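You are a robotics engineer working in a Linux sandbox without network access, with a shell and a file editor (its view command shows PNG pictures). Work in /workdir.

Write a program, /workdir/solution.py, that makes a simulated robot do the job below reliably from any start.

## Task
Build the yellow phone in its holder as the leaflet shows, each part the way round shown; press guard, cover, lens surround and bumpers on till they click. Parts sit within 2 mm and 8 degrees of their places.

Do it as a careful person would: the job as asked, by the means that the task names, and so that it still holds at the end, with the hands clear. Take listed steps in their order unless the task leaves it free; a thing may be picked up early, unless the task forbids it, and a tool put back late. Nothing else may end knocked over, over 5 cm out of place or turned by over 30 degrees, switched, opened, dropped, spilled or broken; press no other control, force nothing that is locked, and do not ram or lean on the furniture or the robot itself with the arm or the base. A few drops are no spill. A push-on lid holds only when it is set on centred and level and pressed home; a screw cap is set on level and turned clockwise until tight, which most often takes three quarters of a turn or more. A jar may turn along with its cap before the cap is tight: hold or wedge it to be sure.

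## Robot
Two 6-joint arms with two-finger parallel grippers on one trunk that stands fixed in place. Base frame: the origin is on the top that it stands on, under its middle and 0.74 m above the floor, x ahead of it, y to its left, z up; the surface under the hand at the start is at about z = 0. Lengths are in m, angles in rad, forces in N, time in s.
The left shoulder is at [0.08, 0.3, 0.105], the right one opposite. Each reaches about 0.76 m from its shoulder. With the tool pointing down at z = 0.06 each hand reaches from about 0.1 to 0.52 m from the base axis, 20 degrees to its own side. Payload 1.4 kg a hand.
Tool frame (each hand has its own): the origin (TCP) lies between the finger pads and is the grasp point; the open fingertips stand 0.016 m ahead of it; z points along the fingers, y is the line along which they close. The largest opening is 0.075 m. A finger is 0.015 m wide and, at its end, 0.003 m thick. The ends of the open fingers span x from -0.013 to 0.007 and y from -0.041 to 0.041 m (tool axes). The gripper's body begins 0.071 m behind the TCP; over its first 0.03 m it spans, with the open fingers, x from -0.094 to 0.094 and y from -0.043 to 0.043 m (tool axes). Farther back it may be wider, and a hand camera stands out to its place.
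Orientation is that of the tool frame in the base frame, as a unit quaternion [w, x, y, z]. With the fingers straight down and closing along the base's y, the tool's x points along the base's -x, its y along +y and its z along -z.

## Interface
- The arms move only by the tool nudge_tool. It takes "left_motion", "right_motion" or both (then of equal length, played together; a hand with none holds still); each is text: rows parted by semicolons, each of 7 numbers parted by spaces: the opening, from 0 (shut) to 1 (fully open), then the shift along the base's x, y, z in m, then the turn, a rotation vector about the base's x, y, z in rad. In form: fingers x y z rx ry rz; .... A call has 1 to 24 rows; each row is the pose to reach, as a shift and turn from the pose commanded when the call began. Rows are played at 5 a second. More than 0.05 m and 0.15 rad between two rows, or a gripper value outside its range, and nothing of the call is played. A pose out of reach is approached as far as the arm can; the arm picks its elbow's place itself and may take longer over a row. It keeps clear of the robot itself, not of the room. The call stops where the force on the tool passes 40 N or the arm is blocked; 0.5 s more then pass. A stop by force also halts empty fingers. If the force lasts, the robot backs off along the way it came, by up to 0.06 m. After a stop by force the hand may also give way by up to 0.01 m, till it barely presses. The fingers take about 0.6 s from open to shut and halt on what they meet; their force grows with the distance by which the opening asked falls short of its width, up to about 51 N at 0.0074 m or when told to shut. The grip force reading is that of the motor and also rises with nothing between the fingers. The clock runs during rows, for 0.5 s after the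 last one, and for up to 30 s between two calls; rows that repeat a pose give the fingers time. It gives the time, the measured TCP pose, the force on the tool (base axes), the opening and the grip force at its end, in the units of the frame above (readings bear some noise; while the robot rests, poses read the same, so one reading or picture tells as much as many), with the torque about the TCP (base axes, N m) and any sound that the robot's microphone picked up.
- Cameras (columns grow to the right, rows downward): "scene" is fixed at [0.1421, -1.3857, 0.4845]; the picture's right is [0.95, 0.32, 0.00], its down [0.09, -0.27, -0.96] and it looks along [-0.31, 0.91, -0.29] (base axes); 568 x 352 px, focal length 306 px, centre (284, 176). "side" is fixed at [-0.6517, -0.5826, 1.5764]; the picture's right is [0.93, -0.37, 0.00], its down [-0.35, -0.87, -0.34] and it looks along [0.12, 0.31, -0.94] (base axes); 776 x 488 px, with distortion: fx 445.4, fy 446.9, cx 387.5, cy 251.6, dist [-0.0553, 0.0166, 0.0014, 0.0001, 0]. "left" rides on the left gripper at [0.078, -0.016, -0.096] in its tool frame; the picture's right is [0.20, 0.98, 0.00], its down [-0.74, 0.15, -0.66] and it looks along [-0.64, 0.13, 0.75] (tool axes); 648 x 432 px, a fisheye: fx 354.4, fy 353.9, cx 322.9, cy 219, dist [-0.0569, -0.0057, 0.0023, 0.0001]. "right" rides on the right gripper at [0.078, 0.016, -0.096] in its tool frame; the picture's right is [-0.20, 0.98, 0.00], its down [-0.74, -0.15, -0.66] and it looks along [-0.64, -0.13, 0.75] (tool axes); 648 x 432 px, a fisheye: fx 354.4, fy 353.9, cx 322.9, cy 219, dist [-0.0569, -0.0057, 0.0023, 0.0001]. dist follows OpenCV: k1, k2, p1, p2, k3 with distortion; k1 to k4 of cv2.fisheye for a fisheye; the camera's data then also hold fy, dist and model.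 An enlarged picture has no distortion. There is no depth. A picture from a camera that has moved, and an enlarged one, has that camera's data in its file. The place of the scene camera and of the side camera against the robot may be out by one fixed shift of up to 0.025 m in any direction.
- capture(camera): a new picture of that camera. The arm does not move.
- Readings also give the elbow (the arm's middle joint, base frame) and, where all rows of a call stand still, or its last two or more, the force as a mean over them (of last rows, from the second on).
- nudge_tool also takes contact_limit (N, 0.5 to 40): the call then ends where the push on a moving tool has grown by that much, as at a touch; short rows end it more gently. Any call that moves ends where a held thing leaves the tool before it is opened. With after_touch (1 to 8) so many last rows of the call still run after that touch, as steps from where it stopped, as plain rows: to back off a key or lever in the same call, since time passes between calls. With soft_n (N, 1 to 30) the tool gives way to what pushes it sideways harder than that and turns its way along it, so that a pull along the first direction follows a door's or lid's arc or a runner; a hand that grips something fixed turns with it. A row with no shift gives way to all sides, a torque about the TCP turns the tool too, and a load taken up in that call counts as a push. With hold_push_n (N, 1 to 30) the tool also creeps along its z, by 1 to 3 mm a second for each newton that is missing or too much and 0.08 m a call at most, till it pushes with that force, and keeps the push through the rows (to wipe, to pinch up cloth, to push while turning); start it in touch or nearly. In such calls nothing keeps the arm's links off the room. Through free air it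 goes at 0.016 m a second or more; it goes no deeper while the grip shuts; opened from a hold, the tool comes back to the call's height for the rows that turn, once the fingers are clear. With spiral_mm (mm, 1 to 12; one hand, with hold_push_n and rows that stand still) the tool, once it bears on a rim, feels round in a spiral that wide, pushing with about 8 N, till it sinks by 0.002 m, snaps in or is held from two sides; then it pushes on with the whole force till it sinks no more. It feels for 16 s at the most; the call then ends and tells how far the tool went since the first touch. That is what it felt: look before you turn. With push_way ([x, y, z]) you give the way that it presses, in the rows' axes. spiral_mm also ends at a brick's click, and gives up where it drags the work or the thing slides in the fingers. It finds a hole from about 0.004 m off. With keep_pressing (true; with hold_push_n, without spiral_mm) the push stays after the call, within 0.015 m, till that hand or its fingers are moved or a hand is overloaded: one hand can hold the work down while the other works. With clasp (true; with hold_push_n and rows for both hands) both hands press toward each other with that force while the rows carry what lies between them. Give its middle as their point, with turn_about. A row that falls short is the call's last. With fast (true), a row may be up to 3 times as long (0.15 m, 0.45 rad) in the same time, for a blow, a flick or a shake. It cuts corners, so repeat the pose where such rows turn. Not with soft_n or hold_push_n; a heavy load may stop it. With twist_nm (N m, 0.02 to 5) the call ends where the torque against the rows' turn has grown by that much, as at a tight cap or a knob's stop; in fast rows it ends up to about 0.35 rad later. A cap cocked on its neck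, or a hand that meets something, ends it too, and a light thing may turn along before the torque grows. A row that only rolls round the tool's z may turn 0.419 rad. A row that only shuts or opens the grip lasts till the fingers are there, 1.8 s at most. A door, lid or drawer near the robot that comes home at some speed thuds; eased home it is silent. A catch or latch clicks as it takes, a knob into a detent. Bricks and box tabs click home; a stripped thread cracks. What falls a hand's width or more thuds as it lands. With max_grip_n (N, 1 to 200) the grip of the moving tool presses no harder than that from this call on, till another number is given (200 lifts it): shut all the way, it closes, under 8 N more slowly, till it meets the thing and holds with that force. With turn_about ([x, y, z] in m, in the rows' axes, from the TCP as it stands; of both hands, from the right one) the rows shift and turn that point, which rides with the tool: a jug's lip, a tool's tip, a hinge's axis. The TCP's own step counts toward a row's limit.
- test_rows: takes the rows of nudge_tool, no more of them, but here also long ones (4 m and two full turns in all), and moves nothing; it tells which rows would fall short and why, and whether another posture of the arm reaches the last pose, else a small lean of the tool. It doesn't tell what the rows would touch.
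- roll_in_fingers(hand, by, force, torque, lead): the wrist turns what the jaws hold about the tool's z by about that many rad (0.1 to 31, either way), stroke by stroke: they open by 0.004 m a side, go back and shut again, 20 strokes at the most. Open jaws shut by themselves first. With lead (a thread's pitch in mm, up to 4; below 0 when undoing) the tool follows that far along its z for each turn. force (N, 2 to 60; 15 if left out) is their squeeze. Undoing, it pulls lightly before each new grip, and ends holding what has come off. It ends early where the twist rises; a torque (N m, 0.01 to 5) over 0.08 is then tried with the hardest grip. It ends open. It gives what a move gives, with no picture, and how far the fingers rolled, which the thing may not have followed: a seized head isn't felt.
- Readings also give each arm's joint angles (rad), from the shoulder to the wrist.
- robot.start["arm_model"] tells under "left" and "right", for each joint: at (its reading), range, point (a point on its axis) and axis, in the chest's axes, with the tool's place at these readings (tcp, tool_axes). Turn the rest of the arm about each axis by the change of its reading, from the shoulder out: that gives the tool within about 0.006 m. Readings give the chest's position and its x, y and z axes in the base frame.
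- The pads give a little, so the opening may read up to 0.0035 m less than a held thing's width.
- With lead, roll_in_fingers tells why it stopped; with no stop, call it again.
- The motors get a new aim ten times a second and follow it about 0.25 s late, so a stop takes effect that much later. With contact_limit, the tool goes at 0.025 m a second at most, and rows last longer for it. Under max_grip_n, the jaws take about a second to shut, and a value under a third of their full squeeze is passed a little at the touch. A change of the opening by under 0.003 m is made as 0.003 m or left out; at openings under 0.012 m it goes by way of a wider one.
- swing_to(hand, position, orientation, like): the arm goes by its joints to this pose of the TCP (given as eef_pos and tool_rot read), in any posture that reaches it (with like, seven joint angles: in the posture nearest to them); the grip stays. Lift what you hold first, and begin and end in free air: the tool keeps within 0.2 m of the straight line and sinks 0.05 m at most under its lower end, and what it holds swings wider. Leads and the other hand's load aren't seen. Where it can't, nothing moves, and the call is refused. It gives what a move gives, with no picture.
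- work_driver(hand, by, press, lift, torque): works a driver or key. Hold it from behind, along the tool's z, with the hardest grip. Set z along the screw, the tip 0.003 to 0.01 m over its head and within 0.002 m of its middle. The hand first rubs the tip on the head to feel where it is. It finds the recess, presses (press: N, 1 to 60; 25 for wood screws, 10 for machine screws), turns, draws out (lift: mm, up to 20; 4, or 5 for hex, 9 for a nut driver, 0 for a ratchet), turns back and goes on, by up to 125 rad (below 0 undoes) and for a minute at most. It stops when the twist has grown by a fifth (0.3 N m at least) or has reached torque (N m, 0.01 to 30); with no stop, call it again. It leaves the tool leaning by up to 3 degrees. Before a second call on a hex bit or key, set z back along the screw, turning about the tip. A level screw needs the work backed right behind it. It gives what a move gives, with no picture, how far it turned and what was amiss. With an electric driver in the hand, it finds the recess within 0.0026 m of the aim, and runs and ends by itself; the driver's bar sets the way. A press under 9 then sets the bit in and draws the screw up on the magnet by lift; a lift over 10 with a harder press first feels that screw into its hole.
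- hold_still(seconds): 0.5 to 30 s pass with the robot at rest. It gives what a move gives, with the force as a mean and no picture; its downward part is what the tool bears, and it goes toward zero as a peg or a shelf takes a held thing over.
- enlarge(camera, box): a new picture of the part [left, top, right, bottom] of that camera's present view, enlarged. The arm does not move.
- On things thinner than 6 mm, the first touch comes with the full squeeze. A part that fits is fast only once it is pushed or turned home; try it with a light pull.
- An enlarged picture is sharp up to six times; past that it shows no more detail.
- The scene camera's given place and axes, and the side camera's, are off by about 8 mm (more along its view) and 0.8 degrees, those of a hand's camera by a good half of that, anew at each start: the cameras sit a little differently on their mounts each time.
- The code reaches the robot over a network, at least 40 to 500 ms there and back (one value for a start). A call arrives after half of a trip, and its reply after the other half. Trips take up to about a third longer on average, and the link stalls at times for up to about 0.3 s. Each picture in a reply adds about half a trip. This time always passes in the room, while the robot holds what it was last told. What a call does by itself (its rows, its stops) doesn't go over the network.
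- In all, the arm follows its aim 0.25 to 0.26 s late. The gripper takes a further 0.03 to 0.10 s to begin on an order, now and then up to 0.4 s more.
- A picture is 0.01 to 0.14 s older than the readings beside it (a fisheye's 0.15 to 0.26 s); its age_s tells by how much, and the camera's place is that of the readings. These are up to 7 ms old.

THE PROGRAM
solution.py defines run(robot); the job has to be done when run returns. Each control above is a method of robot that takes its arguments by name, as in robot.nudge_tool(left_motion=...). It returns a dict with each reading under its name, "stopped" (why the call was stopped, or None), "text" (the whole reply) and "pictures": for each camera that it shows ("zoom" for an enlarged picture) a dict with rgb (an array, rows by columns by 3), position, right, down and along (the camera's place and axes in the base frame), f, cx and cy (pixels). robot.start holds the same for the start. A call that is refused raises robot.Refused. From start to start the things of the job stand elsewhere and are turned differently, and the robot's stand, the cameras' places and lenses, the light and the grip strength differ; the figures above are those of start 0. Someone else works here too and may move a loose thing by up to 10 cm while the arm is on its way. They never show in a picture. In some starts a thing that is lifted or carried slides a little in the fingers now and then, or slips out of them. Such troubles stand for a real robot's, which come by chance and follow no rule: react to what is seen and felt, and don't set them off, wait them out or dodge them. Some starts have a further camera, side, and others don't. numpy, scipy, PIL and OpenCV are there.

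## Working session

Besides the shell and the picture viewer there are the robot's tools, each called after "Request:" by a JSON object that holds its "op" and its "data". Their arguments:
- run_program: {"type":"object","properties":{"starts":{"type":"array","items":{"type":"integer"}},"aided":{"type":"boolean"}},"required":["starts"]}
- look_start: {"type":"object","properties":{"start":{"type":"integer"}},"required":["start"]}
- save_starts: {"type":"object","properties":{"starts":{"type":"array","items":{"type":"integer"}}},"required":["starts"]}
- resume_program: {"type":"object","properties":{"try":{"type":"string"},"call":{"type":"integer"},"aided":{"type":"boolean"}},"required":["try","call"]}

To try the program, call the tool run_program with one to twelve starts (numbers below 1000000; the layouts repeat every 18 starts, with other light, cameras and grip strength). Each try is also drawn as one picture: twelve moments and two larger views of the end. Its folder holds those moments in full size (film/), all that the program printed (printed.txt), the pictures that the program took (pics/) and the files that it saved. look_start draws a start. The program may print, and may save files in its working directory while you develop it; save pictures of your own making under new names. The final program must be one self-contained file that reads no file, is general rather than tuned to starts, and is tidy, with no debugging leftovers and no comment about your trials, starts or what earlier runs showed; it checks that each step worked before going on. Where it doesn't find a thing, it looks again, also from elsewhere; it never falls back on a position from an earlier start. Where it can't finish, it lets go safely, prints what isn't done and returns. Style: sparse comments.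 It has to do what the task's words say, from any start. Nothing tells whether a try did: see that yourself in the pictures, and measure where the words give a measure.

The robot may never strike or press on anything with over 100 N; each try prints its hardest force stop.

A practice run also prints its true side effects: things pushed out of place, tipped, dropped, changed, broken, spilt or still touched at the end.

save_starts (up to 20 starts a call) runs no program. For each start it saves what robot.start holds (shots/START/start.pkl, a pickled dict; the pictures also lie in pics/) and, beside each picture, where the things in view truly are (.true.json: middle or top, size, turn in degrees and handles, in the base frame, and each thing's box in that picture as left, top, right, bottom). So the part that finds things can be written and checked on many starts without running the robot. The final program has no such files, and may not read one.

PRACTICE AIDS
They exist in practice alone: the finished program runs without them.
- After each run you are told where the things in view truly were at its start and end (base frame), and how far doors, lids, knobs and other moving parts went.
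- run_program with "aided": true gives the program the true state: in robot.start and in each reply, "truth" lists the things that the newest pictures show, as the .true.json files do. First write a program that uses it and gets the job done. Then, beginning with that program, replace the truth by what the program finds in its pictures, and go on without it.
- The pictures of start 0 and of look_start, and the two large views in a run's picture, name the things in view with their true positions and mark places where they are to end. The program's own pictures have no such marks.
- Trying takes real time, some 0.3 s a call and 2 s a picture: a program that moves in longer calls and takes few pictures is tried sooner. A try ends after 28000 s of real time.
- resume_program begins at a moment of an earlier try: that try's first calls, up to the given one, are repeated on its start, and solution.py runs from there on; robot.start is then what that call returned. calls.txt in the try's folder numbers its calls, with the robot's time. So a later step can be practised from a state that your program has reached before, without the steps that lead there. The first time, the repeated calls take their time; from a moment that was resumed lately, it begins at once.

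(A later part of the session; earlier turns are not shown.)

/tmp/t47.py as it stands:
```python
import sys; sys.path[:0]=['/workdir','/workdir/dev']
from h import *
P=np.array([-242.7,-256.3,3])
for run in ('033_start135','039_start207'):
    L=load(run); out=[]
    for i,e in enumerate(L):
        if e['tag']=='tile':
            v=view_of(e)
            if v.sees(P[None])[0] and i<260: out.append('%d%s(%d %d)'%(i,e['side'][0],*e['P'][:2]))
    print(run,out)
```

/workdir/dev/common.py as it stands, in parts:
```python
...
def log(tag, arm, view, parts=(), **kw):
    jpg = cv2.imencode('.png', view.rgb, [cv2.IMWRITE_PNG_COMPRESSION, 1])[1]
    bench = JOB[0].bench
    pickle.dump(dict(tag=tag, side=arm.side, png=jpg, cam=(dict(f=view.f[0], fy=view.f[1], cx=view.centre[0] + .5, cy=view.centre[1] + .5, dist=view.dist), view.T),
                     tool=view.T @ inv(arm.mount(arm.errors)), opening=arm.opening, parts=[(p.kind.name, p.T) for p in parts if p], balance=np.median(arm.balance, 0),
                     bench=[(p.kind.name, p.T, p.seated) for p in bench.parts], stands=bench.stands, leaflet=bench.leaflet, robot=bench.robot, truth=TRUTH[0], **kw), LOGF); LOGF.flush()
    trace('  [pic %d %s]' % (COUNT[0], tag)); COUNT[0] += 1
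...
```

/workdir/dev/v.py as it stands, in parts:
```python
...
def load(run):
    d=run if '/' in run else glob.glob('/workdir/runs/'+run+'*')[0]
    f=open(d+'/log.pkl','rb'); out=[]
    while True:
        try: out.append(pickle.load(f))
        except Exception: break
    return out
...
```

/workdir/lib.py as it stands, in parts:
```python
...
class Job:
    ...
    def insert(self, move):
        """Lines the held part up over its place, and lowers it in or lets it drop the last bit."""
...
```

```bash
cd /workdir; cat dev/off.py; cat dev/t47.py; sed -n 1,413p src/i_sight.py
```

```text
import sys,pickle,glob,time; sys.path.insert(0,'/workdir')
from lib import *
np.set_printoptions(precision=2,suppress=True,linewidth=200)
ORDER=KINDS+[BUMPER]*3
NAMES={'logic':LOGIC,'blue camera':BLUE,'large':LARGE,'earpiece':EARPIECE,'selfie':SELFIE,'port':PORT,'loudsp':SPEAKER,'motor':MOTOR,'guard':GUARD,'battery':BATTERY,'back cover':COVER,'surround':SURROUND,'bumper':BUMPER}
def truth(d):
    T=pickle.load(open(d+'/truth.pkl','rb')); F=np.array(T['yellow phone frame']['centre'])*(1000,1000,0); out=[]
    for t in T.values():
        for k,kind in NAMES.items():
            if k in t['name'] and 'centre' in t and t['centre'][2]>0:
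                c=np.array(t['centre'])*1000-F; z=t['foot_top_z'][0]*1000
                out.append((kind,pose((c[0],c[1],z),turn(Z*(t['yaw']+90)*DEG)),t['tilt'],c))
    return out
import json,types
def layout(s):
    T={}
    for f in glob.glob(f'shots/{s}/pics/*.true.json'):
        for t in json.load(open(f))['things']:
            if 'centre' in t: T[t['name']+str(t['centre'])]=t
    for f in glob.glob(f'runs/013_start{s}/truth.pkl'):
        for t in pickle.load(open(f,'rb')).values():
            if 'centre' in t: T[t['name']+str(t['centre'])]=t
    for t in T.values():
        for k,o in (('logic',(80,135)),('guard',(80,205)),('back cover',(110,0)),('port',(-5,-170)),('frame',(0,0))):
            if k in t['name']: F=np.r_[np.array(t['centre'][:2])*1000-o,0]
    bench=Bench(); foot=pose((200,0,0))
    for t in T.values():
        c=np.array(t['centre'])*1000-F
        if 'leaflet' in t['name']: foot=pose((c[0]-96.5,c[1],0))
        for k,kind in NAMES.items():
            if k in t['name']:
                z=t['foot_top_z'][0]*1000; P=Part(kind,pose((c[0],c[1],z),turn(Z*(t['yaw']+90)*DEG))); P.tilt=t['tilt']
                if t['tilt']>3:
                    R=turn(Z*(t['yaw']+90)*DEG)@turn(X*t['tilt']*DEG); P.T=pose(c-R[:,2]*kind.size[2]/2,R); P.T[2,3]+=max(z,0)-P.bottom
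                bench.parts.append(P)
                if z>14: bench.add_stand(P)
    bench.add_leaflet(foot); bench.foot=foot
    robot=types.SimpleNamespace(start=pickle.load(open(f'shots/{s}/start.pkl','rb')))
    arms=[Arm(robot,x,bench.fixed) for x in ('left','right')]
    for a in arms: a.base=pose(-F)
    bench.robot=pose(-F)
    return bench,arms,F
import sys,pickle; sys.path.insert(0,'/workdir')
from lib import *
np.set_printoptions(precision=2,suppress=True,linewidth=200)
class R: 
    start=pickle.load(open('/workdir/shots/245/start.pkl','rb')); Refused=Exception
job=Job(R)
for a in job.arms: a.base=pose((-370,10,0))
job.bench.add_robot(*(a.shoulder for a in job.arms))
def test(kind,T,label):
    job.bench.parts=[]
    for k in KINDS[:KINDS.index(kind)]:
        p=Part(k,k.places[0].copy()); p.seated=True; job.bench.parts.append(p)
    part=Part(kind,T); job.bench.parts.append(part)
    pl=Planner(job.arms,job.bench,part,kind.places[0])
    m=pl.plan(part)
    up=max(sum(sides_of(part),[]),key=lambda up: up@part.T[2,:3])
    s=[pl.pinch(part)]
    def d(m):
        if m is None: return None
        tool=part.T@inv(m.hold)
        return 'c%.1f w%.1f op%.1f area %.1f tip %s tilt %.0f'%(m.cost,m.width,m.opening,pad_area(part,tool[None])[0][0],tool[:3,3].round(1),180-tilt_of(tool)/DEG)
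    print(kind.name,label,part.middle.round(1),'| plan',d(m),'| scant',d(s[0] if s else None))
def on_side(kind,axis,shift=(0,0)):
    R=turn(axis*np.pi/2); c=kind.places[0][:3,3]+np.r_[shift,0]
    T=pose(c-R@kind.middle,R); T[2,3]+=FLOOR-apply(T,kind.hull)[:,2].min(); return T
if __name__=='__main__':
  for kind in (SELFIE,EARPIECE,MOTOR,BLUE):
    for name,axis in (('+x',Y),('-x',-Y),('+y',-X),('-y',X)):
        for s in (-1.5,0,1.5):
            test(kind,on_side(kind,axis,s*np.cross(axis,Z)[:2]),f'top->{name} {s}')
  for mid,yaw in (((23.4,57.3,18.3),-1),((23.5,57.3,18.2),1),((23.6,57.4,18.2),0)):
    R=turn(Z*yaw*DEG)@turn(-Y*np.pi/2); test(SELFIE,pose(np.array(mid)-R@SELFIE.middle,R),'real')


# Per colour: log brightness against the mat's, log red / green, log blue / green; then their spreads.
TINTS = np.array([
    (-0.05, -0.72, 0.34, 0.35, 0.07, 0.05), (-0.85, -0.06, 0.05, 0.22, 0.07, 0.08), (-0.45, -0.07, 0.05, 0.2, 0.05, 0.05),
    (0.27, -0.05, 0.02, 0.25, 0.05, 0.045), (0.12, 0.04, -0.12, 0.35, 0.035, 0.035), (0.0, -0.03, 0.01, 0.17, 0.05, 0.045),
    (0.47, -0.02, -0.01, 0.18, 0.04, 0.04), (-0.28, 0.82, -0.03, 0.22, 0.15, 0.12), (-0.1, 0.52, -0.95, 0.25, 0.09, 0.24),
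    (-0.2, 0.36, -0.68, 0.25, 0.08, 0.2), (-0.12, 0.19, -0.8, 0.25, 0.06, 0.16), (-0.52, -0.92, -0.42, 0.25, 0.17, 0.1),
    (-0.43, -0.48, 0.64, 0.25, 0.1, 0.1)])
BLUE_MAT = 0
ALL_COLOURS = range(len(TINTS))


def tint_density(tint, colour, side):
    """The log density of a colour; side faces are darker, and bluer above the mat."""
    mean, spread = TINTS[colour, :3], np.diag(TINTS[colour, 3:] ** 2)
    if side:
        bounce = np.array([-0.06, -0.19, 0.14])
        mean, spread = mean + bounce - 0.42 * X, 1.3 * spread + np.outer(bounce, bounce)
    root = np.linalg.cholesky(inv(spread)).T
    far = cv2.transform(tint, np.c_[root, -root @ mean])
    return np.float32(np.log(np.linalg.det(root))) - 4.5 * np.log1p(cv2.transform(far * far, np.ones((1, 3)) / 6))


def measure_tint(view, balance):
    """Brightness and colour of each pixel, freed from the light; the mat in view updates the balance."""
    rgb = view.smooth(0.7)
    small = rgb[4::8, 4::8]
    r, g, b = np.moveaxis(small, -1, 0) + 1
    mat = (g > 1.6 * r) & (b > 1.12 * g) & (b < 1.7 * g) & (g > 40) & (b < 250)
    if mat.sum() > 300:
        balance.append(np.median(small[mat] / g[mat, None], 0))
    gains = ((0.455, 1, 1.43) / np.median(balance, 0)).astype(np.float32)
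    r, g, b = np.moveaxis(small * gains, -1, 0) + 1
    table = (abs(r / g - 1.04) < 0.05) & (abs(b / g - 0.88) < 0.05)
    weight = (mat | table).astype(np.float32) + 1e-6
    light = np.log(g / np.where(table, 1.19, 1)).astype(np.float32)
    overall = (light * weight).sum() / weight.sum()
    near = [cv2.GaussianBlur(a, (0, 0), 7) for a in (weight * (light - overall), weight)]
    light = cv2.resize(overall + near[0] / (near[1] + 0.05), rgb.shape[1::-1])
    logs = np.log(rgb * gains * (120 / np.exp(light))[..., None] + 8) - np.float32(np.log(128))
    return np.minimum(cv2.transform(logs, np.array([[1 / 3] * 3, [1, -1, 0], [0, -1, 1]])), np.float32([0.6, 9, 9]))


def fit_part(view, kind, T, doubt, reaches, others=(), prior=None):
    def edges(T):
        points, tangents, outward, rim, _ = kind.shape.visible_edges(T, view.eye, others)
        return points, tangents, outward, np.where(rim, 1, 0.5), lambda inner, _, outer: norm(
            (inner - outer) * np.sqrt(200 / (inner + outer + 20).mean(-1, keepdims=True)))

    return Fit(view, edges, T, doubt, reaches, prior)


def attitudes(kind, leaning):
    """The orientations to try for a part."""
    if leaning:
        k = np.arange(120) + 0.5
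        tips = np.arccos(1 - k / 60)[:, None] * np.c_[np.cos(2.4 * k), np.sin(2.4 * k), 0 * k]
        spins = np.arange(0, 360 / (kind.symmetry or 360), 15) * DEG
        return (turn(tips)[:, None] @ turn(Z * spins[:, None])).reshape(-1, 3, 3)
    sides = [(0 * X, kind.symmetry or 360), (np.pi * X, kind.symmetry or 360)]
    if kind.chunky:
        sides += [(np.pi / 2 * axis, 1) for axis in (X, Y)[:1 + (kind.symmetry == 2)]]
    step = 10 if kind.radius < 20 else 5
    return np.array([turn(Z * yaw * DEG) @ turn(tip) for tip, n in sides for yaw in np.arange(0, 360 / n, step)])


class Sight:
    """Looks for parts in a view, against what is known to be there already."""

    def __init__(self, view, arm, bench, without=()):
        self.view, self.arm, self.bench, self.without = view, arm, bench, without
        self.relief = bench.relief(*without)
        self.hand = arm.hand_solids(view.T @ inv(arm.mount(arm.errors)))
        self.known = np.zeros(view.rgb.shape[:2], np.uint16)
        for points, colours, alone in bench.scenery(without):
            self.mark(points, colours, alone)
        for points in arm.hand_hulls(view.T @ inv(arm.mount(arm.errors))):
            self.mark(points, ALL_COLOURS)
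        tint = measure_tint(view, arm.balance)
        self.density = np.empty((2, len(TINTS), *self.known.shape), np.float16)
        for side, colour in np.ndindex(self.density.shape[:2]):
            self.density[side, colour] = tint_density(tint, colour, side)
        # Metal may glint, the table does not.
        self.density[:, TABLE] -= 30 * np.maximum(tint[..., 0] - 0.42, 0)
        self.density[0, SILVER] = np.maximum(self.density[0, SILVER], self.density[0, [PALE, WHITE]].max(0) - 1)
        self.weigh()

    def mark(self, points, colours, alone=False):
        """Notes the colours that a known thing brings into the picture."""
        points = points[unit(points - self.view.eye) @ self.view.T[:3, 2] > 0.1]
        if len(points) > 2:
            mask = np.zeros(self.known.shape, np.uint8)
            cv2.fillConvexPoly(mask, cv2.convexHull(self.view.project(points).astype(np.int32)), 1)
            mask = (mask if alone else cv2.dilate(mask, np.ones((7, 7), np.uint8))) > 0
            self.known[mask] = sum(1 << c for c in set(colours)) | self.known[mask] * (not alone)

    def weigh(self):
        ground = np.maximum(self.density[0, [BLUE_MAT, TABLE]].astype(np.float32).max(0), 0.5)
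        for c in ALL_COLOURS:
            ground = np.where(self.known & (1 << c), np.maximum(ground, self.density[:, c].astype(np.float32).max(0)), ground)
        self.evidence = np.empty_like(self.density)
        for side, colour in np.ndindex(self.density.shape[:2]):
            self.evidence[side, colour] = np.clip((self.density[side, colour] - ground) / 3, -1, 1)
        self.evidence[:, :, self.known == sum(1 << c for c in ALL_COLOURS)] = 0
        # Metal that does not face up mirrors whatever is near.
        self.evidence[1, [SILVER, GOLD]] = np.maximum(self.evidence[0, [SILVER, GOLD]], -0.15)
        self.evidence[..., [0, -1], :] = self.evidence[..., [0, -1]] = 0

    def agree(self, colours, up, uv, table=None):
        """The evidence for colours at pixels."""
        h, w = self.known.shape
        u, v = np.clip(uv[..., 0] + 0.5, 0, w - 1).astype(int), np.clip(uv[..., 1] + 0.5, 0, h - 1).astype(int)
        return (self.evidence if table is None else table).ravel()[(((up < 0.8) * len(TINTS) + colours) * h + v) * w + u]

    def clues(self, kind, middle, size):
        """Points whose surroundings show the colours of a part."""
        axes = [np.arange(-s / 2, s / 2, 1.5) for s in size]
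        points = np.stack(np.meshgrid(*axes, [0], indexing='ij'), -1)[:, :, 0] + (*middle[:2], MAT_TOP + 4)
        best = self.evidence[:, kind.colours].astype(np.float32).max((0, 1))
        found = np.maximum(sample(cv2.blur(best, (3, 3)), self.view.project(points)), 0) * self.view.sees(points)
        mean = cv2.GaussianBlur(found.astype(np.float32), (0, 0), kind.radius / 3.3)
        peak = (mean == cv2.dilate(mean, np.ones((int(kind.radius) // 2 * 2 + 1,) * 2))) & (mean > 0.12)
        alone = mean - cv2.GaussianBlur(mean, (0, 0), kind.radius / 1.2)
        peak &= (alone > 0.05) & self.bench.open_to_view(points)
        return points[peak][np.argsort(-alone[peak])]

    def rests(self, kind, point, R):
        """The poses on the ray through a point in which a part, turned by R, rests on something."""
        under = -((kind.hull - kind.middle) @ R[2]).min()
        levels = np.arange(32, -1, -0.25)
        ray = (point - self.view.eye) / (point - self.view.eye)[2]
        ground = self.relief.at(point + ray * (levels + under - point[2])[:, None])
        levels = set(ground[abs(ground - levels) < 0.2])
        if MAT_TOP in levels and not kind.chunky and R[2, 2] > 0.99:
            levels.add(STAND)
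        if np.float32(PARTITION) in levels:
            levels.add(FLOOR)
        return [pose(point + ray * (z + under - point[2]) - R @ kind.middle, R) for z in levels]

    def colour_scores(self, kind, faces, R, point, steps, offsets=0):
        """How much of the picture a part explains, for each step from the point and each orientation."""
        normals = faces[:, 3:6] @ np.swapaxes(R, 1, 2)
        weight = faces[:, 6] * np.maximum(normals @ unit(self.view.eye - point), 0)
        shown = np.argsort(-weight, 1)[:, :len(faces) * 6 // 10]
        uv = self.view.project((faces[shown, :3] - kind.middle) @ np.swapaxes(R, 1, 2) + point + offsets)
        weight, up = np.take_along_axis(weight, shown, 1), np.take_along_axis(normals[..., 2], shown, 1)
        shifts = self.view.project(point + steps) - self.view.project(point)
        return np.array([(weight * self.agree(faces[shown, 7].astype(int), up, uv + s)).sum(1) for s in shifts])

    def lattice(self, n, spread):
        return np.stack(np.mgrid[-n:n + 1, -n:n + 1], -1).reshape(-1, 2) * spread / n @ self.view.T[:3, :2].T

    def guesses(self, kind, point, spread, R, axes, most):
        """The distinct poses near a point that fit the colours best, refined by turns about the axes."""
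        steps = self.lattice(4 if len(R) < 400 else 3, spread)
        scores = self.colour_scores(kind, kind.sparse, R, point, steps)
        least = max(0.6 * scores.max(), 0.03 * np.prod(kind.size[:2]))
        while scores.max() > least and (most := most - 1) >= 0:
            k, m = np.unravel_index(scores.argmax(), scores.shape)
            scores[:, (R * R[m]).sum((1, 2)) > 2.6] = 0
            middle, best = point + steps[k], R[m]
            for size in (1, 0.6, 0.35):
                turns = turn(np.vstack([0 * Z, axes, -axes]) * size * 9 * DEG / max(kind.radius / 15, 1)) @ best
                fine = self.lattice(1, size * spread / 6)
                near = self.colour_scores(kind, kind.shape.faces, turns, middle, fine)
                k, m = np.unravel_index(near.argmax(), near.shape)
                middle, best = middle + fine[k], turns[m]
            yield middle, best

    def judge(self, kind, T, doubt, reaches, prior=None):
        """A part fitted to the edges, with how much of the picture it explains and how well."""
        others = self.hand + self.bench.solids(T[:3, 3], 25 + kind.radius, *self.without)
        fit = fit_part(self.view, kind, T, doubt, reaches, others, prior)
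        part = Part(kind, fit.T)
        part.covariance = fit.covariance
        points, area, colours, up = kind.shape.visible_faces(fit.T, self.view.eye, others)
        uv = self.view.project(points)
        area = area * self.view.inside(uv)
        colour = area @ self.agree(colours, up, uv)
        part.share, part.support = colour / (area.sum() + 0.2 * np.prod(kind.size[:2])), fit.support
        own = np.max([self.agree(c, up, uv, self.density) for c in kind.colours], 0)
        misplaced = (area * (up > 0.8)) @ np.minimum(own - self.agree(colours, up, uv, self.density), 2)
        part.worth = colour - 0.8 * misplaced + 2.5 * fit.count * kind.step * (2 * fit.support - 0.6)
        if not part.flat and np.ptp(self.relief.at(apply(fit.T, 1.2 * kind.hull))) < 1:
            part.worth -= 0.6 * abs(part.worth)  # Nothing is known there that it could lean on.
        if part.middle[0] > MAT.at[0] + MAT.half[0] + 5 and part.bottom > MAT_TOP:
            part.worth = part.support = 0  # Only a drawing in the leaflet.
        return part

    def facing(self, part):
        return unit(self.view.eye - part.middle) @ part.T[:3, 2]

    def closed_end_shows(self, bumper):
        """The closed end of a bumper is of one even colour; the other has the hole."""
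        T = self.laid(BUMPER, bumper.T if self.facing(bumper) > 0 else BUMPER.twins(bumper.T)[0]).T
        angles = np.arange(0, 360, 15)[:, None] * DEG
        rings = np.hstack([np.cos(angles), np.sin(angles), 0 * angles]) * np.array([1, 1.9, 2.8])[:, None, None]
        red = sample(self.view.smooth(0.7), self.view.project(apply(T, rings + BUMPER.size[2] * Z)))[..., 0]
        trace('  even %.2f facing %.2f' % (np.percentile(red, 12) / np.percentile(red, 85), self.facing(bumper)))  #DBG
        return np.percentile(red, 12) > 0.76 * np.percentile(red, 85)

    def band_shows(self, motor):
        """The motor has a band across its top, though a glint may hide it; its underside is plain."""
        T = self.laid(MOTOR, min(motor.T, MOTOR.twins(motor.T)[0], key=tilt_of)).T
        points = np.stack(np.meshgrid(np.linspace(-3, 3, 9), (-1.6, 1.6, -3.5, 3.5), MOTOR.size[2]), -1).reshape(2, -1, 3)
        on, beside = np.log(sample(self.view.smooth(0.7), self.view.project(apply(T, points))) + 10).mean(1)
        trace('  band %.3f' % norm(on - beside))  #DBG
        return norm(on - beside) > 0.06

    def laid(self, kind, T):
        doubt = doubt_in(pose(), (1.5, 1.5, 0.2), (0.2, 0.2, 5))
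        return self.judge(kind, T, doubt, kind.step * np.array([2, 1.2, 0.7, 0.4]))

    def lying(self, kind, point, spread, most=3):
        """The best fits of a part that lies flat near a point."""
        return [self.laid(kind, T) for middle, R in self.guesses(kind, point, spread, attitudes(kind, False), Z[None], most)
                for T in self.rests(kind, middle, R)]

    def follow(self, part, spread, doubt, axis=Z):
        """A part found again near its pose; it may have turned a little about the axis."""
        kind = part.kind
        turns = turn(axis * np.arange(-2, 3)[:, None] * 8 * DEG / max(kind.radius / 15, 1)) @ part.T[:3, :3]
        starts = [part.T] + [pose(middle - R @ kind.middle, R)
                             for middle, R in self.guesses(kind, part.middle, spread, turns, axis[None], 1)]
        reaches = kind.step * np.array([2, 1.2, 0.7, 0.4])
        return by_worth(self.judge(kind, T, doubt, reaches, part.T) for T in starts)[0]

    def propped(self, kind, T):
        """A free fit, moved along the line of sight till the part touches what is under it."""
        T = self.judge(kind, T, doubt_in(pose(), (2, 2, 2), (10, 10, 10)), kind.step * np.array([2.5, 1.6, 1])).T
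        ray = unit(apply(T, kind.middle) - self.view.eye)
        poses = shifted(T, np.arange(-25, 25, 0.25)[:, None] * ray)
        T = poses[np.argmax(self.relief.lift(poses, kind.shape.faces[:, :3]) > 0.4)]
        return self.judge(kind, T, doubt_in(pose(), (1, 1, 0.3), (5, 5, 5)), (1, 0.7, 0.4))

    def tipped(self, kind, middle, R):
        """The middles and orientations in which a part rests on uneven ground, on the same line of sight."""
        under = kind.shape.faces[kind.shape.faces[:, 3:6] @ R[2] < 0.5, :3] - kind.middle
        ray = (middle - self.view.eye) / (middle - self.view.eye)[2]
        rests = []
        for height in (30, 14):
            point, best = middle + ray * (height - middle[2]), R
            for size in (10, 7, 3, 1):
                turns = turn(np.mgrid[-3:4, -3:4, :1].reshape(3, -1).T * size * DEG) @ best
                lifts = self.relief.lift(pose(point, turns), under)
                point, best = point + ray * lifts.min(), turns[lifts.argmin()]
            rests.append((point, best))
        return rests[:1 + (norm(rests[0][0] - rests[1][0]) > 2)]

    def tumbled(self, kind, point, spread, most):
        """Fits of a part that has come to lie askew on other things near a point."""
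        found = []
        for start in self.guesses(kind, point, spread, attitudes(kind, False), Z[None], most):
            for middle, R in self.tipped(kind, *start):
                turns = turn(Z * np.arange(-2, 3)[:, None] * 8 * DEG / max(kind.radius / 25, 1)) @ R
                middle, R = next(self.guesses(kind, middle, spread / 2, turns, np.eye(3), 1), (middle, R))
                found.append(self.propped(kind, pose(middle - R @ kind.middle, R)))
        return found

    def outlines(self, kind, most):
        """Middles and orientations at which edges in the picture trace all four sides of a part's top, on the phone."""
        colours, points, seen = self.view.from_above(Z * RIM, (110, 180), kind.step)
        logs = np.log(colours + 20)
        # Squared, a slope from dark to light counts the same as one from light to dark.
        edge = ((cv2.Sobel(logs, -1, 0, 1) + 1j * cv2.Sobel(logs, -1, 1, 0)) ** 2).sum(-1)
        edge *= seen / (abs(edge) + 0.3)
        half, reach = np.r_[kind.body.half, kind.body.z[1] / 2], int(kind.radius / kind.step) + 4
        R = attitudes(kind, False)
        R = R[R[:, 2, 2] > -0.5]
        scores = np.ones((len(R), *seen.shape), np.float32)
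        for score, axes in zip(scores, R):
            u, v = (axes * half / kind.step)[:2, abs(axes[2]) < 0.5].T
            for out, along in ((u, v), (-u, v), (v, u), (-v, u)):
                side = np.zeros((2 * reach + 1,) * 2, np.float32)
                cv2.line(side, *(np.int32(reach + 0.5 + out + end * along)[::-1] for end in (-0.9, 0.9)), 1)
                met = cv2.GaussianBlur(np.float32((edge / (unit(out) @ (1, 1j)) ** 2).real), (0, 0), 0.8)
                score *= np.maximum(cv2.filter2D(met, -1, side / side.sum()), 0.05)
        best = scores.max(0)
        peaks = np.flatnonzero((best == cv2.dilate(best, np.ones((7, 7)))) & (best > 1e-3))
        for cell in peaks[np.argsort(-best.flat[peaks])][:most]:
            axes = R[scores.reshape(len(R), -1)[:, cell].argmax()]
            yield points.reshape(-1, 3)[cell] - abs(axes[2]) @ half * Z, axes

    def traced(self, kind, near):
        """Fits of a part that lies on the phone, where its colours may not stand out."""
        found = []
        for middle, R in self.outlines(kind, 8) if norm(near[:2]) < 120 else []:
            found += [self.laid(kind, T) for T in self.rests(kind, middle, R)]
            found += [self.propped(kind, pose(middle - R @ kind.middle, R)) for middle, R in self.tipped(kind, middle, R)]
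        return found

    def leaning(self, kind, point, most):
        """Fits of a part that stands on the table near a point and leans on the mat's edge."""
        edge = max(MAT.planes()[:-2], key=lambda plane: plane @ np.r_[point, 1])
        out, away = edge[:3], edge @ np.r_[point, 1]
        if not (kind.chunky and -15 < away < 25):
            return []
        R = attitudes(kind, True)
        body = (kind.shape.edges[::2, :3] - kind.middle) @ np.swapaxes(R, 1, 2)
        across, low = body @ out, body[..., 2].min(1, keepdims=True)
        offsets = -np.where(body[..., 2] < low + MAT_TOP, across, 0).min(1, keepdims=True) * out - (low + MAT_TOP) * Z
        stable = np.where(body[..., 2] < low + 1, across, -9).max(1) > 1
        R, offsets = R[stable], offsets[stable]
        start = np.r_[(point - away * out)[:2], MAT_TOP]
        steps = np.arange(-12, 12.1, 1.2)[:, None] * np.cross(Z, out)
        scores = self.colour_scores(kind, kind.sparse, R, start, steps, offsets[:, None])
        starts = pose(start + steps[scores.argmax(0)] + offsets - R @ kind.middle, R)[np.argsort(-scores.max(0))]
        doubt = doubt_in(pose(), (1.5, 1.5, 0.5), (8, 8, 8))
        return by_worth(self.judge(kind, T, doubt, kind.step * np.array([3, 2, 1.2, 0.7, 0.4]))
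                        for T in starts[:most * (scores.max() > 0.04 * np.prod(kind.size[:2]))])

    def with_twins(self, parts):
        parts = by_worth(parts)
        return by_worth(parts + [self.laid(part.kind, T) for part in parts[:2] for T in part.kind.twins(part.T)])

    def examine(self, kinds, last):
        """Fits of these kinds of part where one was last, best first; leaning ones too if none lies clearly flat."""
        point, spread = last.middle, 4 + last.kind.radius / 8
        found = [self.laid(last.kind, place) for place in last.kind.places if norm(place[:3, 3] - point) < 20]
        found = self.with_twins(found + [part for kind in kinds for part in self.lying(kind, point, spread, 5)])
        if not found or found[0].support < 0.8:
            found += [part for part in sift(self, [last.kind], point, (100, 100)) if part.sure]
            found = by_worth(found)
        if not found or found[0].support < 0.8:
            starts = [(part.kind, part.T) for part in found[:2]] + [
                (last.kind, shifted(last.T, step)) for step in self.lattice(1, 3)] + [
                (kind, pose(middle - R @ kind.middle, R)) for kind in kinds if kind.chunky
                for middle, R in self.guesses(kind, point, spread, attitudes(kind, True), np.eye(3), 10)]
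            found += [self.propped(*start) for start in starts]
            found += [part for kind in kinds for part in self.leaning(kind, point, 40)[:3]]
            found += self.tumbled(last.kind, point, spread, 6) + self.traced(last.kind, point)
        return [part for part in self.with_twins(found) if not part.among(self.bench.parts)]


def agreed(sights, parts):
    """The fits that all the sights together bear out best, each as the last sight shows it."""
    for part in parts:
        doubt = doubt_in(pose(), (1.5, 1.5, 0.2), (0.2, 0.2, 4)) if part.flat else doubt_in(pose(), (1.5, 1.5, 0.7), [4] * 3)
        fits = [part]
        for sight in sights:
            fits.append(sight.judge(part.kind, fits[-1].T, doubt, part.kind.step * np.array([3, 2, 1.2, 0.7, 0.4])))
            if not part.flat:
                doubt = fits[-1].covariance + doubt_in(pose(), (0.7, 0.7, 0.5), [1] * 3)
        fits[-1].worth = np.mean([fit.worth for fit in fits[1:]])
        fits[-1].support = np.mean([fit.support for fit in fits[1:]])
        fits[-1].share = max(fit.share for fit in fits[1:])
        yield fits[-1]


def plain(part, sights):
    """Whether the sights leave no doubt how the part lies."""
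    usual = part.T[2, 2] > 0.5 or part.kind in TWO_FACED or len(sights) > 1
    return part.flat and part.sure and part.support > (0.65 if usual else 0.8) and (
        part.kind is not BUMPER or any(abs(sight.facing(part)) > 0.35 for sight in sights)) and (
        part.kind is not MOTOR or any(sight.band_shows(part) for sight in sights))


def true_way_up(part, sights):
    """The part's pose, turned over if its markings say so; the outline of some parts does not tell."""
    over = part.kind.twins(part.T)[0]
    if part.kind in TWO_FACED:
        return min(part.T, over, key=tilt_of)
    if part.kind is BUMPER:
        sight = max(sights, key=lambda sight: abs(sight.facing(part)))
        if sight.closed_end_shows(part) != (sight.facing(part) > 0):
            return sights[-1].laid(BUMPER, over).T
    if part.kind is MOTOR and abs(over[2, 2]) > 0.9 and any(sight.band_shows(part) for sight in sights) == (over[2, 2] > 0):
        return over
    return part.T


def by_worth(parts):
    """The parts, best first; one that lies in an unusual way has to be clearly better."""
    def odds(part):
        if part.kind.radius > 25 and part.T[2, 2] < 0:
            return 0.5
        return 0.85 if not part.flat else 1 if part.T[2, 2] > 0.9 else 0.93
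    return sorted(parts, key=lambda part: -min(part.worth * odds(part), part.worth))


def find_leaflet(views):
    """The pose of the leaflet's foot, where the paper begins behind the mat, or None."""
    steps, count = 0, 0
    for view in views:
        colours, points, seen = view.from_above((225, 0, LEAFLET_FOOT), (110, 640), 1.0)
        light = np.log(colours[..., 0] + 10)
        seen = seen[4:] & seen[:-4] & (norm(points[4:] - view.eye) < 400)
        steps += np.clip(light[4:] - light[:-4], -0.1, 0.3) * (colours[:-4, :, 2] < 1.15 * colours[:-4, :, 0]) * seen
        count += seen
    steps = (steps - 0.1 * count) / np.maximum(count, 1)
    best = 20, None
    for slope in np.arange(-0.1, 0.1, 0.004):
        rows = np.arange(len(steps))[:, None] + (slope * points[0, :, 1]).round().astype(int)
        sums = np.take_along_axis(steps, np.clip(rows, 0, len(steps) - 1), 0).cumsum(1)
        score = sums[:, 420:] - sums[:, :-420]
        score[np.argmax(score.max(1) > 0.6 * score.max()) + 3:] = 0
        i, j = np.unravel_index(score.argmax(), score.shape)
        if score[i, j] > best[0]:
            foot = pose((points[i + 2, 0, 0], 0, 0), turn(-Z * slope))
            best = score[i, j], foot @ pose(Y * points[0, j + 210, 1])
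    return best[1]


def sift(sight, kinds, middle, size, leaning=False):
    """All fits of these kinds of part that a view suggests."""
    found = []
    for kind in kinds:
        for point in sight.clues(kind, middle, size)[:6 if kind.radius < 15 else 2]:
            found += sight.lying(kind, point, 3 + kind.radius / 4)
            if leaning:
                found += sight.leaning(kind, point, 20)[:1] + sight.tumbled(kind, point, 3 + kind.radius / 4, 4)
    return [part for part in found if part.share > 0.1 and part.support > 0.25]
```

```bash
cd /workdir; for s in 300 302 303 305 307; do echo "== $s"; grep -n -A22 '===== vibration motor .* final' runs/049_start$s/printed.txt | grep -E 'inspect|leads|=====|!!!|left|pressed' | head -8; grep -n -E 'inspect.*motor' runs/049_start$s/printed.txt | head -12; done
```

```text
== 300
== 302
== 303
== 305
== 307
```

```bash
cd /workdir; for s in 300 302 303 305 307 309 310 311; do echo "== $s"; grep -n -i -E 'motor' runs/049_start$s/printed.txt | grep -v -E 'in hand|track|adopt|slide|leads' | cut -c1-190 | head -14; done; sed -n 1,60p src/h_bench.py; grep -n MOTOR src/g_parts.py
```

```text
== 300
10:vibration motor: it slipped out of the fingers
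11:LOST the vibration motor was not found
== 302
9:vibration motor: it slipped out of the fingers
10:LOST the vibration motor was not found
== 303
6:vibration motor: it slipped out of the fingers
7:LOST the vibration motor was not found
== 305
3:vibration motor: it slipped out of the fingers
4:LOST the vibration motor was not found
== 307
9:vibration motor: it slipped out of the fingers
10:LOST the vibration motor was not found
== 309
7:vibration motor: it slipped out of the fingers
8:LOST the vibration motor was not found
== 310
7:vibration motor: it slipped out of the fingers
8:vibration motor: it slipped out of the fingers
9:LOST the vibration motor was not found
== 311
8:vibration motor: it slipped out of the fingers
9:LOST the vibration motor was not found


class Part:
    def __init__(self, kind, T):
        self.kind, self.T, self.seated = kind, T, False
        self.worth = self.share = self.support = 0.0
        self.covariance = None

    @property
    def middle(self):
        return apply(self.T, self.kind.middle)

    @property
    def solids(self):
        return placed(self.kind.shape.solids, self.T)

    @property
    def sure(self):
        return self.seated or self.support > 0.5 and self.worth > 20 * self.kind.radius

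    @property
    def flat(self):
        return abs(self.T[2, :3]).max() > 0.9997 or (self.kind is BUMPER and abs(self.T[2, 2]) < 0.025)

    @property
    def on_phone(self):
        return OUTER.covers(self.middle[None])[0]

    @property
    def bottom(self):
        return apply(self.T, self.kind.hull)[:, 2].min()

    def overlaps(self, other):
        """Whether two found parts claim the same room."""
        return any((abs(apply(inv(p.T), q.middle) - p.kind.middle) < p.kind.middle + p.kind.size * (0.5, 0.5, 0) + 4).all()
                   for p, q in ((self, other), (other, self)))

    def among(self, parts):
        return any(other.kind is self.kind and self.overlaps(other) for other in parts)


class Relief:
    """The height of everything that is in the hands' way, on a fine grid."""

    CORNER, CELL = np.array([-400, -520]), 0.5

    def __init__(self, z=None):
        self.z = np.zeros((1800, 2080), np.float32) if z is None else z.copy()

    def paint(self, points, height, cut=False):
        cells = (points[:, :2] - self.CORNER) / self.CELL - 0.5
        low = np.clip(cells.min(0).astype(int) - 1, 0, None)
        area = self.z[low[0]:int(cells[:, 0].max()) + 2, low[1]:int(cells[:, 1].max()) + 2]
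        if area.size:
            mask = np.zeros(area.shape, np.uint8)
            cv2.fillConvexPoly(mask, cv2.convexHull((16 * (cells - low)[:, ::-1]).astype(np.int32)), 1, shift=4)
            area[mask > 0] = height if cut else np.maximum(area[mask > 0], height)

    def add(self, part):
        for block in part.kind.shape.blocks:
62:MOTOR = Kind('vibration motor', [(-19.01, -53.59, FLOOR)], 2, [
82:KINDS = [LOGIC, BLUE, LARGE, EARPIECE, SELFIE, PORT, SPEAKER, MOTOR, GUARD, BATTERY, COVER, SURROUND, BUMPER]
```

```bash
cd /workdir; sed -n 58,68p src/g_parts.py; ls dev | tr '\n' ' '; echo; python3 - <<'E'
import pickle,sys
sys.path.insert(0,'/workdir')
from lib import *
import __main__
L=pickle.load(open('runs/049_start300/log.pkl','rb'))
print(type(L),len(L))
e=L[195] if isinstance(L,list) else None
print(e.keys() if isinstance(e,dict) else e)
E
cat dev/common.py; ls -t dev | head -5; ls runs/049_start300 | head -20
```

```text
    Block((16, 21), (0, 1.05), GREEN, corner=1), Block((12, 4), (1.05, 3), DARK, at=(0, 6.5)),
    Block((8.7, 7.2), (1.05, 4.05), SILVER, at=(0, -6.2), corner=1.2, bevel=0.8)])
SPEAKER = Kind('loudspeaker', [(18.88, -53.59, FLOOR)], 2, [
    Block((16.4, 21), (0, 7.1), DARK, bevel=0.4), Block((10.1, 14.1), (7.1, 7.1), PALE, corner=2)])
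MOTOR = Kind('vibration motor', [(-19.01, -53.59, FLOOR)], 2, [
    Block((9, 16), (0, 5.35), SILVER, bevel=0.4), Block((8.8, 5.1), (5.35, 5.35), WHITE)])
GUARD = Kind('guard', [(0, 34.43, PARTITION)], 2, [Block((55, 28.1), (0, 3.5), WHITE, corner=1.6)] + [
    Block((2.35, 16), (3.5, 3.5), None, at=(x, 0), corner=1.17) for x in (-15, -5, 5, 15)], 1.5, 26)
BATTERY = Kind('battery', [(0, -10.55, FLOOR)], 1, [
    Block((54.6, 60), (0, 7.6), DARK, bevel=0.3), Block((54, 6.7), (7.6, 7.6), ORANGE, at=(0, 26.35))])
COVER = Kind('cover', [(0, 0, LEDGE)], 1, [
base0.py colours.pkl common.py crop.py draw.py e1.py e10.py e11.py e12.py e2.py e20.py e21.py e22.py e23.py e3.py e30.py e31.py e37.py e38.py e4.py e42.py e43.py e46.py e49.py e5.py e6.py e7.py e8.py e9.py ed.py f1.py fitfinger.py fitframe.py fitparts.py h.py last.py late.py lsheet.py m245.py off.py p.py q.py r.py rect.py s.sh s1.py s2.py s245.py sheet.py sur.py t1.py t10.py t11.py t12.py t13.py t14.py t15.py t16.py t17.py t2.py t20.py t21.py t22.py t23.py t24.py t3.py t30.py t31.py t32.py t33.py t34.py t35.py t36.py t4.py t47.py t5.py t6.py t7.py t8.py t9.py u1.py u2.py u3.py u4.py u5.py u6.py u7.py u8.py u9.py v.py vis0.py w.py 
<class 'dict'> 14
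None


import pickle, time, traceback
np.set_printoptions(precision=2, suppress=True, linewidth=220)
TRACE = open('trace.txt', 'w'); LOGF = open('log.pkl', 'wb'); COUNT = [0, 0]; T0 = time.time()
def trace(*a):
    print(*a, file=TRACE, flush=True)
def describe(p):
    if p is None: return 'none'
    return '%s %s t%.0f y%.0f w%.0f sh%.2f su%.2f' % (p.kind.name, p.middle.round(1), tilt_of(p.T) / DEG, np.arctan2(p.T[1, 0], p.T[0, 0]) / DEG, p.worth, p.share, p.support)
def log(tag, arm, view, parts=(), **kw):
    jpg = cv2.imencode('.png', view.rgb, [cv2.IMWRITE_PNG_COMPRESSION, 1])[1]
    bench = JOB[0].bench
    pickle.dump(dict(tag=tag, side=arm.side, png=jpg, cam=(dict(f=view.f[0], fy=view.f[1], cx=view.centre[0] + .5, cy=view.centre[1] + .5, dist=view.dist), view.T),
                     tool=view.T @ inv(arm.mount(arm.errors)), opening=arm.opening, parts=[(p.kind.name, p.T) for p in parts if p], balance=np.median(arm.balance, 0),
                     bench=[(p.kind.name, p.T, p.seated) for p in bench.parts], stands=bench.stands, leaflet=bench.leaflet, robot=bench.robot, truth=TRUTH[0], **kw), LOGF); LOGF.flush()
    trace('  [pic %d %s]' % (COUNT[0], tag)); COUNT[0] += 1
_play = Arm.play
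def _traced_play(self, path, grip=None, **options):
    whole = 'slip'
    try:
        whole = _play(self, path, grip, **options)
        return whole
    finally:
        off = gap(path[-1], self.read)
        extra = [l for l in self.reply['text'].split('\n') if l and not l.startswith(('left_', 'right_', 'chest', 'clock', 'left joints', 'right joints', 'stops so far'))]
        trace('.%.0f' % self.reply['clock'], self.side[0], len(path), options or '', self.tool[:3, 3].round(1), 'off', off[:3].round(1), (off[3:] / DEG).round(1), 'F', self.force, 'op %.1f' % self.opening,
              '' if whole is True else 'BROKEN', extra or '')
Arm.play = _traced_play
JOB = []; TRUTH = [None]
_init = Job.__init__
def _job_init(self, robot):
    _init(self, robot); JOB.append(self)
Job.__init__ = _job_init
_run = run
def run(robot):
    try:
        _run(robot)
    except Exception:
        trace(traceback.format_exc()); raise
    finally:
        import resource; trace('END real %.0f s, cpu %.0f s, %d MB' % (time.time() - T0, time.process_time(), resource.getrusage(0).ru_maxrss / 1024))
e49.py
e46.py
t47.py
s245.py
sur.py
calls.txt
film
film.png
log.pkl
pics
printed.txt
solution.py
trace.txt
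```

```bash
cd /workdir; for s in 300 302 303 305 307 309 310 311; do echo "== $s"; grep -n -E 'inspect (vibr|none)|leads .*vibr' runs/049_start$s/trace.txt | cut -c1-150 | sed -n 1,9p; done; cat dev/t36.py | head -40
```

```text
== 300
1573:  inspect vibration motor [-110.6  134.3   11.2] t1 y86 w253 sh0.66 su0.70
1614:  inspect vibration motor [  2.7 -70.5  26. ] t174 y94 w81 sh-0.21 su0.73
1619:  inspect vibration motor [-20.4 -50.6  20.9] t10 y1 w-21 sh-0.18 su0.56
1626:  leads ['vibration motor [-19.9 -51.4  20.2] t6 y-0 w39 sh-0.17 su0.64']
1631:  leads ['vibration motor [-18.5 -52.4  16. ] t0 y2 w83 sh-0.16 su0.73', 'vibration motor [-19.2 -52.6  19.9] t0 y1 w18 sh-0.16 su0.60', 'vibrati
1636:  leads ['vibration motor [-37.7  43.2  25.4] t49 y-1 w59 sh-0.22 su0.62', 'vibration motor [-19.  -43.   25.2] t90 y-2 w25 sh-0.16 su0.64']
1641:  leads ['vibration motor [-24.6 -47.3  21.3] t90 y1 w6 sh-0.18 su0.66']
1647:  leads ['vibration motor [-24.5 -48.   24.6] t96 y-4 w19 sh-0.18 su0.67', 'vibration motor [-19.6 -52.5  19.6] t2 y-1 w17 sh-0.17 su0.66', 'vibr
1652:  inspect vibration motor [-11.7  59.6  16. ] t180 y0 w4 sh-0.11 su0.50
== 302
1219:  inspect vibration motor [-92.7  15.   11.6] t0 y37 w379 sh0.69 su0.92
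1266:  inspect vibration motor [-19.8 -54.4  20.1] t12 y1 w18 sh-0.12 su0.60
1271:  inspect vibration motor [-17.8 -55.3  19.6] t1 y1 w-30 sh-0.18 su0.45
1279:  leads ['vibration motor [-19.5 -54.4  20.1] t11 y1 w49 sh-0.04 su0.66']
1289:  leads ['vibration motor [-19.7 -52.7  20.1] t9 y2 w35 sh-0.15 su0.73']
1300:  leads ['vibration motor [-19.7 -53.3  20.1] t10 y2 w57 sh-0.15 su0.84']
1305:  leads ['vibration motor [-19.9 -54.6  20.4] t10 y1 w8 sh-0.14 su0.67']
1309:  leads ['vibration motor [-19.8 -54.6  20.1] t9 y1 w10 sh-0.16 su0.69']
1360:  leads ['vibration motor [174.5  68.1   7.2] t47 y137 w30 sh0.10 su0.48']
== 303
1053:  inspect vibration motor [-157.   -71.2    2.7] t0 y23 w405 sh0.62 su0.90
1520:  inspect vibration motor [-157.1  -71.2    2.6] t0 y23 w364 sh0.64 su0.84
1563:  inspect vibration motor [-20.8 -52.3  21.4] t88 y-37 w22 sh-0.22 su0.68
1568:  inspect vibration motor [-23.3 -55.1  23.5] t141 y-93 w4 sh-0.12 su0.44
1573:  inspect vibration motor [-23.7 -54.9  23.4] t141 y-94 w-8 sh-0.12 su0.35
1584:  leads ['vibration motor [-19.7 -53.9  19.8] t4 y178 w23 sh-0.19 su0.63']
1599:  leads ['vibration motor [-38.3 -25.8  22.7] t0 y-0 w62 sh-0.14 su0.84', 'vibration motor [-38.3 -25.9  22.4] t2 y-0 w52 sh-0.14 su0.83']
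1603:  inspect vibration motor [-27.  -49.   24.1] t59 y-47 w62 sh-0.11 su0.68
1608:  inspect vibration motor [-26.9 -49.1  24.1] t60 y-46 w45 sh-0.11 su0.62
== 305
553:  inspect vibration motor [-182.   141.4    2.7] t0 y127 w121 sh0.72 su0.52
558:  inspect vibration motor [-181.7  141.4    2.7] t0 y124 w235 sh0.70 su0.67
601:  inspect vibration motor [-20.5 -52.8  20.2] t20 y1 w28 sh-0.17 su0.74
606:  inspect vibration motor [-27.9  44.4  26.1] t75 y-5 w15 sh0.00 su0.47
611:  inspect vibration motor [-27.9  44.4  26.1] t75 y-5 w10 sh0.00 su0.31
617:  leads ['vibration motor [-20.8 -52.6  19.9] t10 y1 w28 sh-0.18 su0.69']
622:  leads ['vibration motor [-20.2 -54.3  19.7] t7 y1 w-22 sh-0.24 su0.63']
637:  leads ['vibration motor [-38.2 -25.7  22.3] t4 y-1 w47 sh-0.18 su0.84', 'vibration motor [-38.1 -25.6  22.7] t0 y-1 w14 sh-0.18 su0.74']
641:  inspect vibration motor [-26.6 -52.7  26.5] t84 y11 w-13 sh-0.12 su0.32
== 307
1266:  inspect vibration motor [-90.9 -46.   11.6] t0 y135 w292 sh0.62 su0.77
1308:  inspect vibration motor [ 13.9 -44.   21. ] t164 y93 w19 sh-0.15 su0.51
1313:  inspect vibration motor [ 13.9 -44.3  20.7] t164 y93 w-25 sh-0.15 su0.35
1321:  leads ['vibration motor [-40.2 -24.3  23. ] t14 y0 w22 sh-0.15 su0.71']
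1326:  leads ['vibration motor [174.1  18.2   5.1] t134 y176 w44 sh0.10 su0.66']
1336:  leads ['vibration motor [-152.4  -51.     8.7] t84 y84 w53 sh0.10 su0.78']
1342:  leads ['vibration motor [-39.7 -27.5  23.2] t9 y0 w9 sh-0.18 su0.75', 'vibration motor [-19.4 -51.   21.8] t99 y-59 w-2 sh-0.22 su0.69']
1346:  inspect vibration motor [-153.6  -49.4   15.8] t82 y81 w13 sh-0.00 su0.41
1351:  inspect vibration motor [-153.5  -52.    15.8] t98 y81 w-4 sh0.00 su0.23
== 309
1187:  inspect vibration motor [-34.7 100.2  11.7] t0 y0 w351 sh0.63 su0.83
1232:  inspect vibration motor [-24.8 -50.4  22.2] t141 y10 w-15 sh-0.12 su0.36
1237:  inspect vibration motor [-25.3 -50.4  22.4] t141 y11 w-25 sh-0.12 su0.25
1337:  leads ['vibration motor [-179.1 -197.     3.8] t168 y-168 w23 sh0.31 su0.29', 'vibration motor [-179.2 -196.9    3.8] t168 y27 w23 sh0.31 su0.2
1424:  inspect vibration motor [-182.  -197.2    3.8] t12 y-168 w-287 sh-0.78 su0.00
1429:  inspect vibration motor [-181.5 -193.5    3.9] t13 y-168 w-260 sh-0.66 su0.00
1499:  leads ['vibration motor [-39.7  28.5  23.4] t8 y0 w12 sh-0.17 su0.69']
1509:  leads ['vibration motor [ 34.  -26.9  25.3] t13 y-0 w42 sh-0.21 su0.68', 'vibration motor [-39.7 -26.9  22.7] t0 y-0 w6 sh-0.17 su0.66', 'vibra
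1513:  inspect vibration motor [ 14.4 -48.8  19.8] t180 y90 w18 sh-0.12 su0.55
== 310
944:  inspect vibration motor [-129.8  103.2   11.6] t0 y111 w332 sh0.62 su0.85
987:  inspect vibration motor [ 13.6 -44.2  20.7] t16 y92 w-19 sh-0.16 su0.42
992:  inspect vibration motor [-21.9 -54.2  20.7] t25 y16 w50 sh-0.17 su0.58
997:  inspect vibration motor [-20.7 -53.2  19.7] t27 y21 w37 sh-0.17 su0.59
1076:  inspect vibration motor [-88.3 -22.1  11.6] t0 y179 w334 sh0.60 su0.83
1118:  inspect vibration motor [-19.7 -53.   20.4] t10 y-178 w14 sh-0.19 su0.68
1123:  inspect vibration motor [ 18.7 -51.6  19.9] t180 y90 w-8 sh-0.05 su0.43
1130:  leads ['vibration motor [-19.7 -54.5  20.1] t7 y-1 w30 sh-0.17 su0.72']
1135:  leads ['vibration motor [-18.9 -54.8  17.8] t90 y-176 w69 sh-0.25 su0.62', 'vibration motor [-18.  -57.2  23.5] t94 y-124 w58 sh-0.24 su0.64']
== 311
1229:  inspect vibration motor [-78.8  97.2  11.6] t0 y114 w423 sh0.62 su0.90
1272:  inspect vibration motor [-21.  -54.3  21.6] t96 y161 w29 sh-0.19 su0.74
1277:  inspect vibration motor [ 18.3 -61.   19.9] t180 y90 w6 sh-0.01 su0.49
1282:  inspect vibration motor [-20.1 -52.5  20. ] t22 y-178 w-10 sh-0.20 su0.58
1291:  leads ['vibration motor [-21.6 -55.6  22.2] t95 y-124 w86 sh-0.20 su0.70']
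1296:  leads ['vibration motor [-18.5 -52.8  16. ] t0 y1 w41 sh-0.15 su0.66', 'vibration motor [-18.  -54.5  19.9] t0 y1 w23 sh-0.17 su0.62']
1301:  leads ['vibration motor [-21.2 -52.1  21.6] t95 y-141 w18 sh-0.21 su0.61']
1306:  leads ['vibration motor [-19.7 -55.6  21.7] t80 y19 w76 sh-0.12 su0.73']
1311:  leads ['vibration motor [-19.2 -53.1  17.8] t90 y-74 w53 sh-0.21 su0.64', 'vibration motor [-20.6 -53.7  21.7] t90 y145 w53 sh-0.21 su0.64', 'v
import sys; sys.path[:0]=['/workdir','/workdir/dev']
from h import *
import off
for s,pts in ((9,[(127,-317)]),(10,[(144,-273),(154,-240),(135,-188)]),(16,[(138,-241),(127,72)]),(1,[(121,-246),(103,-168)]),(4,[(96,20),(146,-204)])):
    b,arms,F=off.layout(s)
    b.parts=[]
    for k in KINDS[:-1]:
        p=Part(k,k.places[0]); p.seated=True; b.parts.append(p)
    for x,y in pts:
        P=np.array([x,y,0])-F; P[2]=b.fixed.at(P)
        views=[(a.side[0],[ (T[:3,3]+F-(x,y,0)).round() for T in islice(facing(a,P+3*Z,55,r),1)]) for a in arms[::-1] for r in ((0,.7,-.7),(1.3,1.8,.7),(-1.3,-1.8,-.7))]
        print(s,x,y,' '.join(n+(str(v[0]) if v else '-') for n,v in views))
        for T in (pose(P),pose(P+6*Z,turn(np.pi*X))):
            part=Part(BUMPER,T); t=time.time(); pl=Planner(arms,b,part,BUMPER.places[0]); m=pl.plan(part)
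            extra=''
            if m:
                tool=part.T@inv(m.hold); q,mg=m.arm.joints_for(tool); extra='room %.0f mg %.2f'%(m.arm.chain.room(q,m.opening),mg)
            print('     ',mdesc(m),extra,'%.1fs'%(time.time()-t))
```

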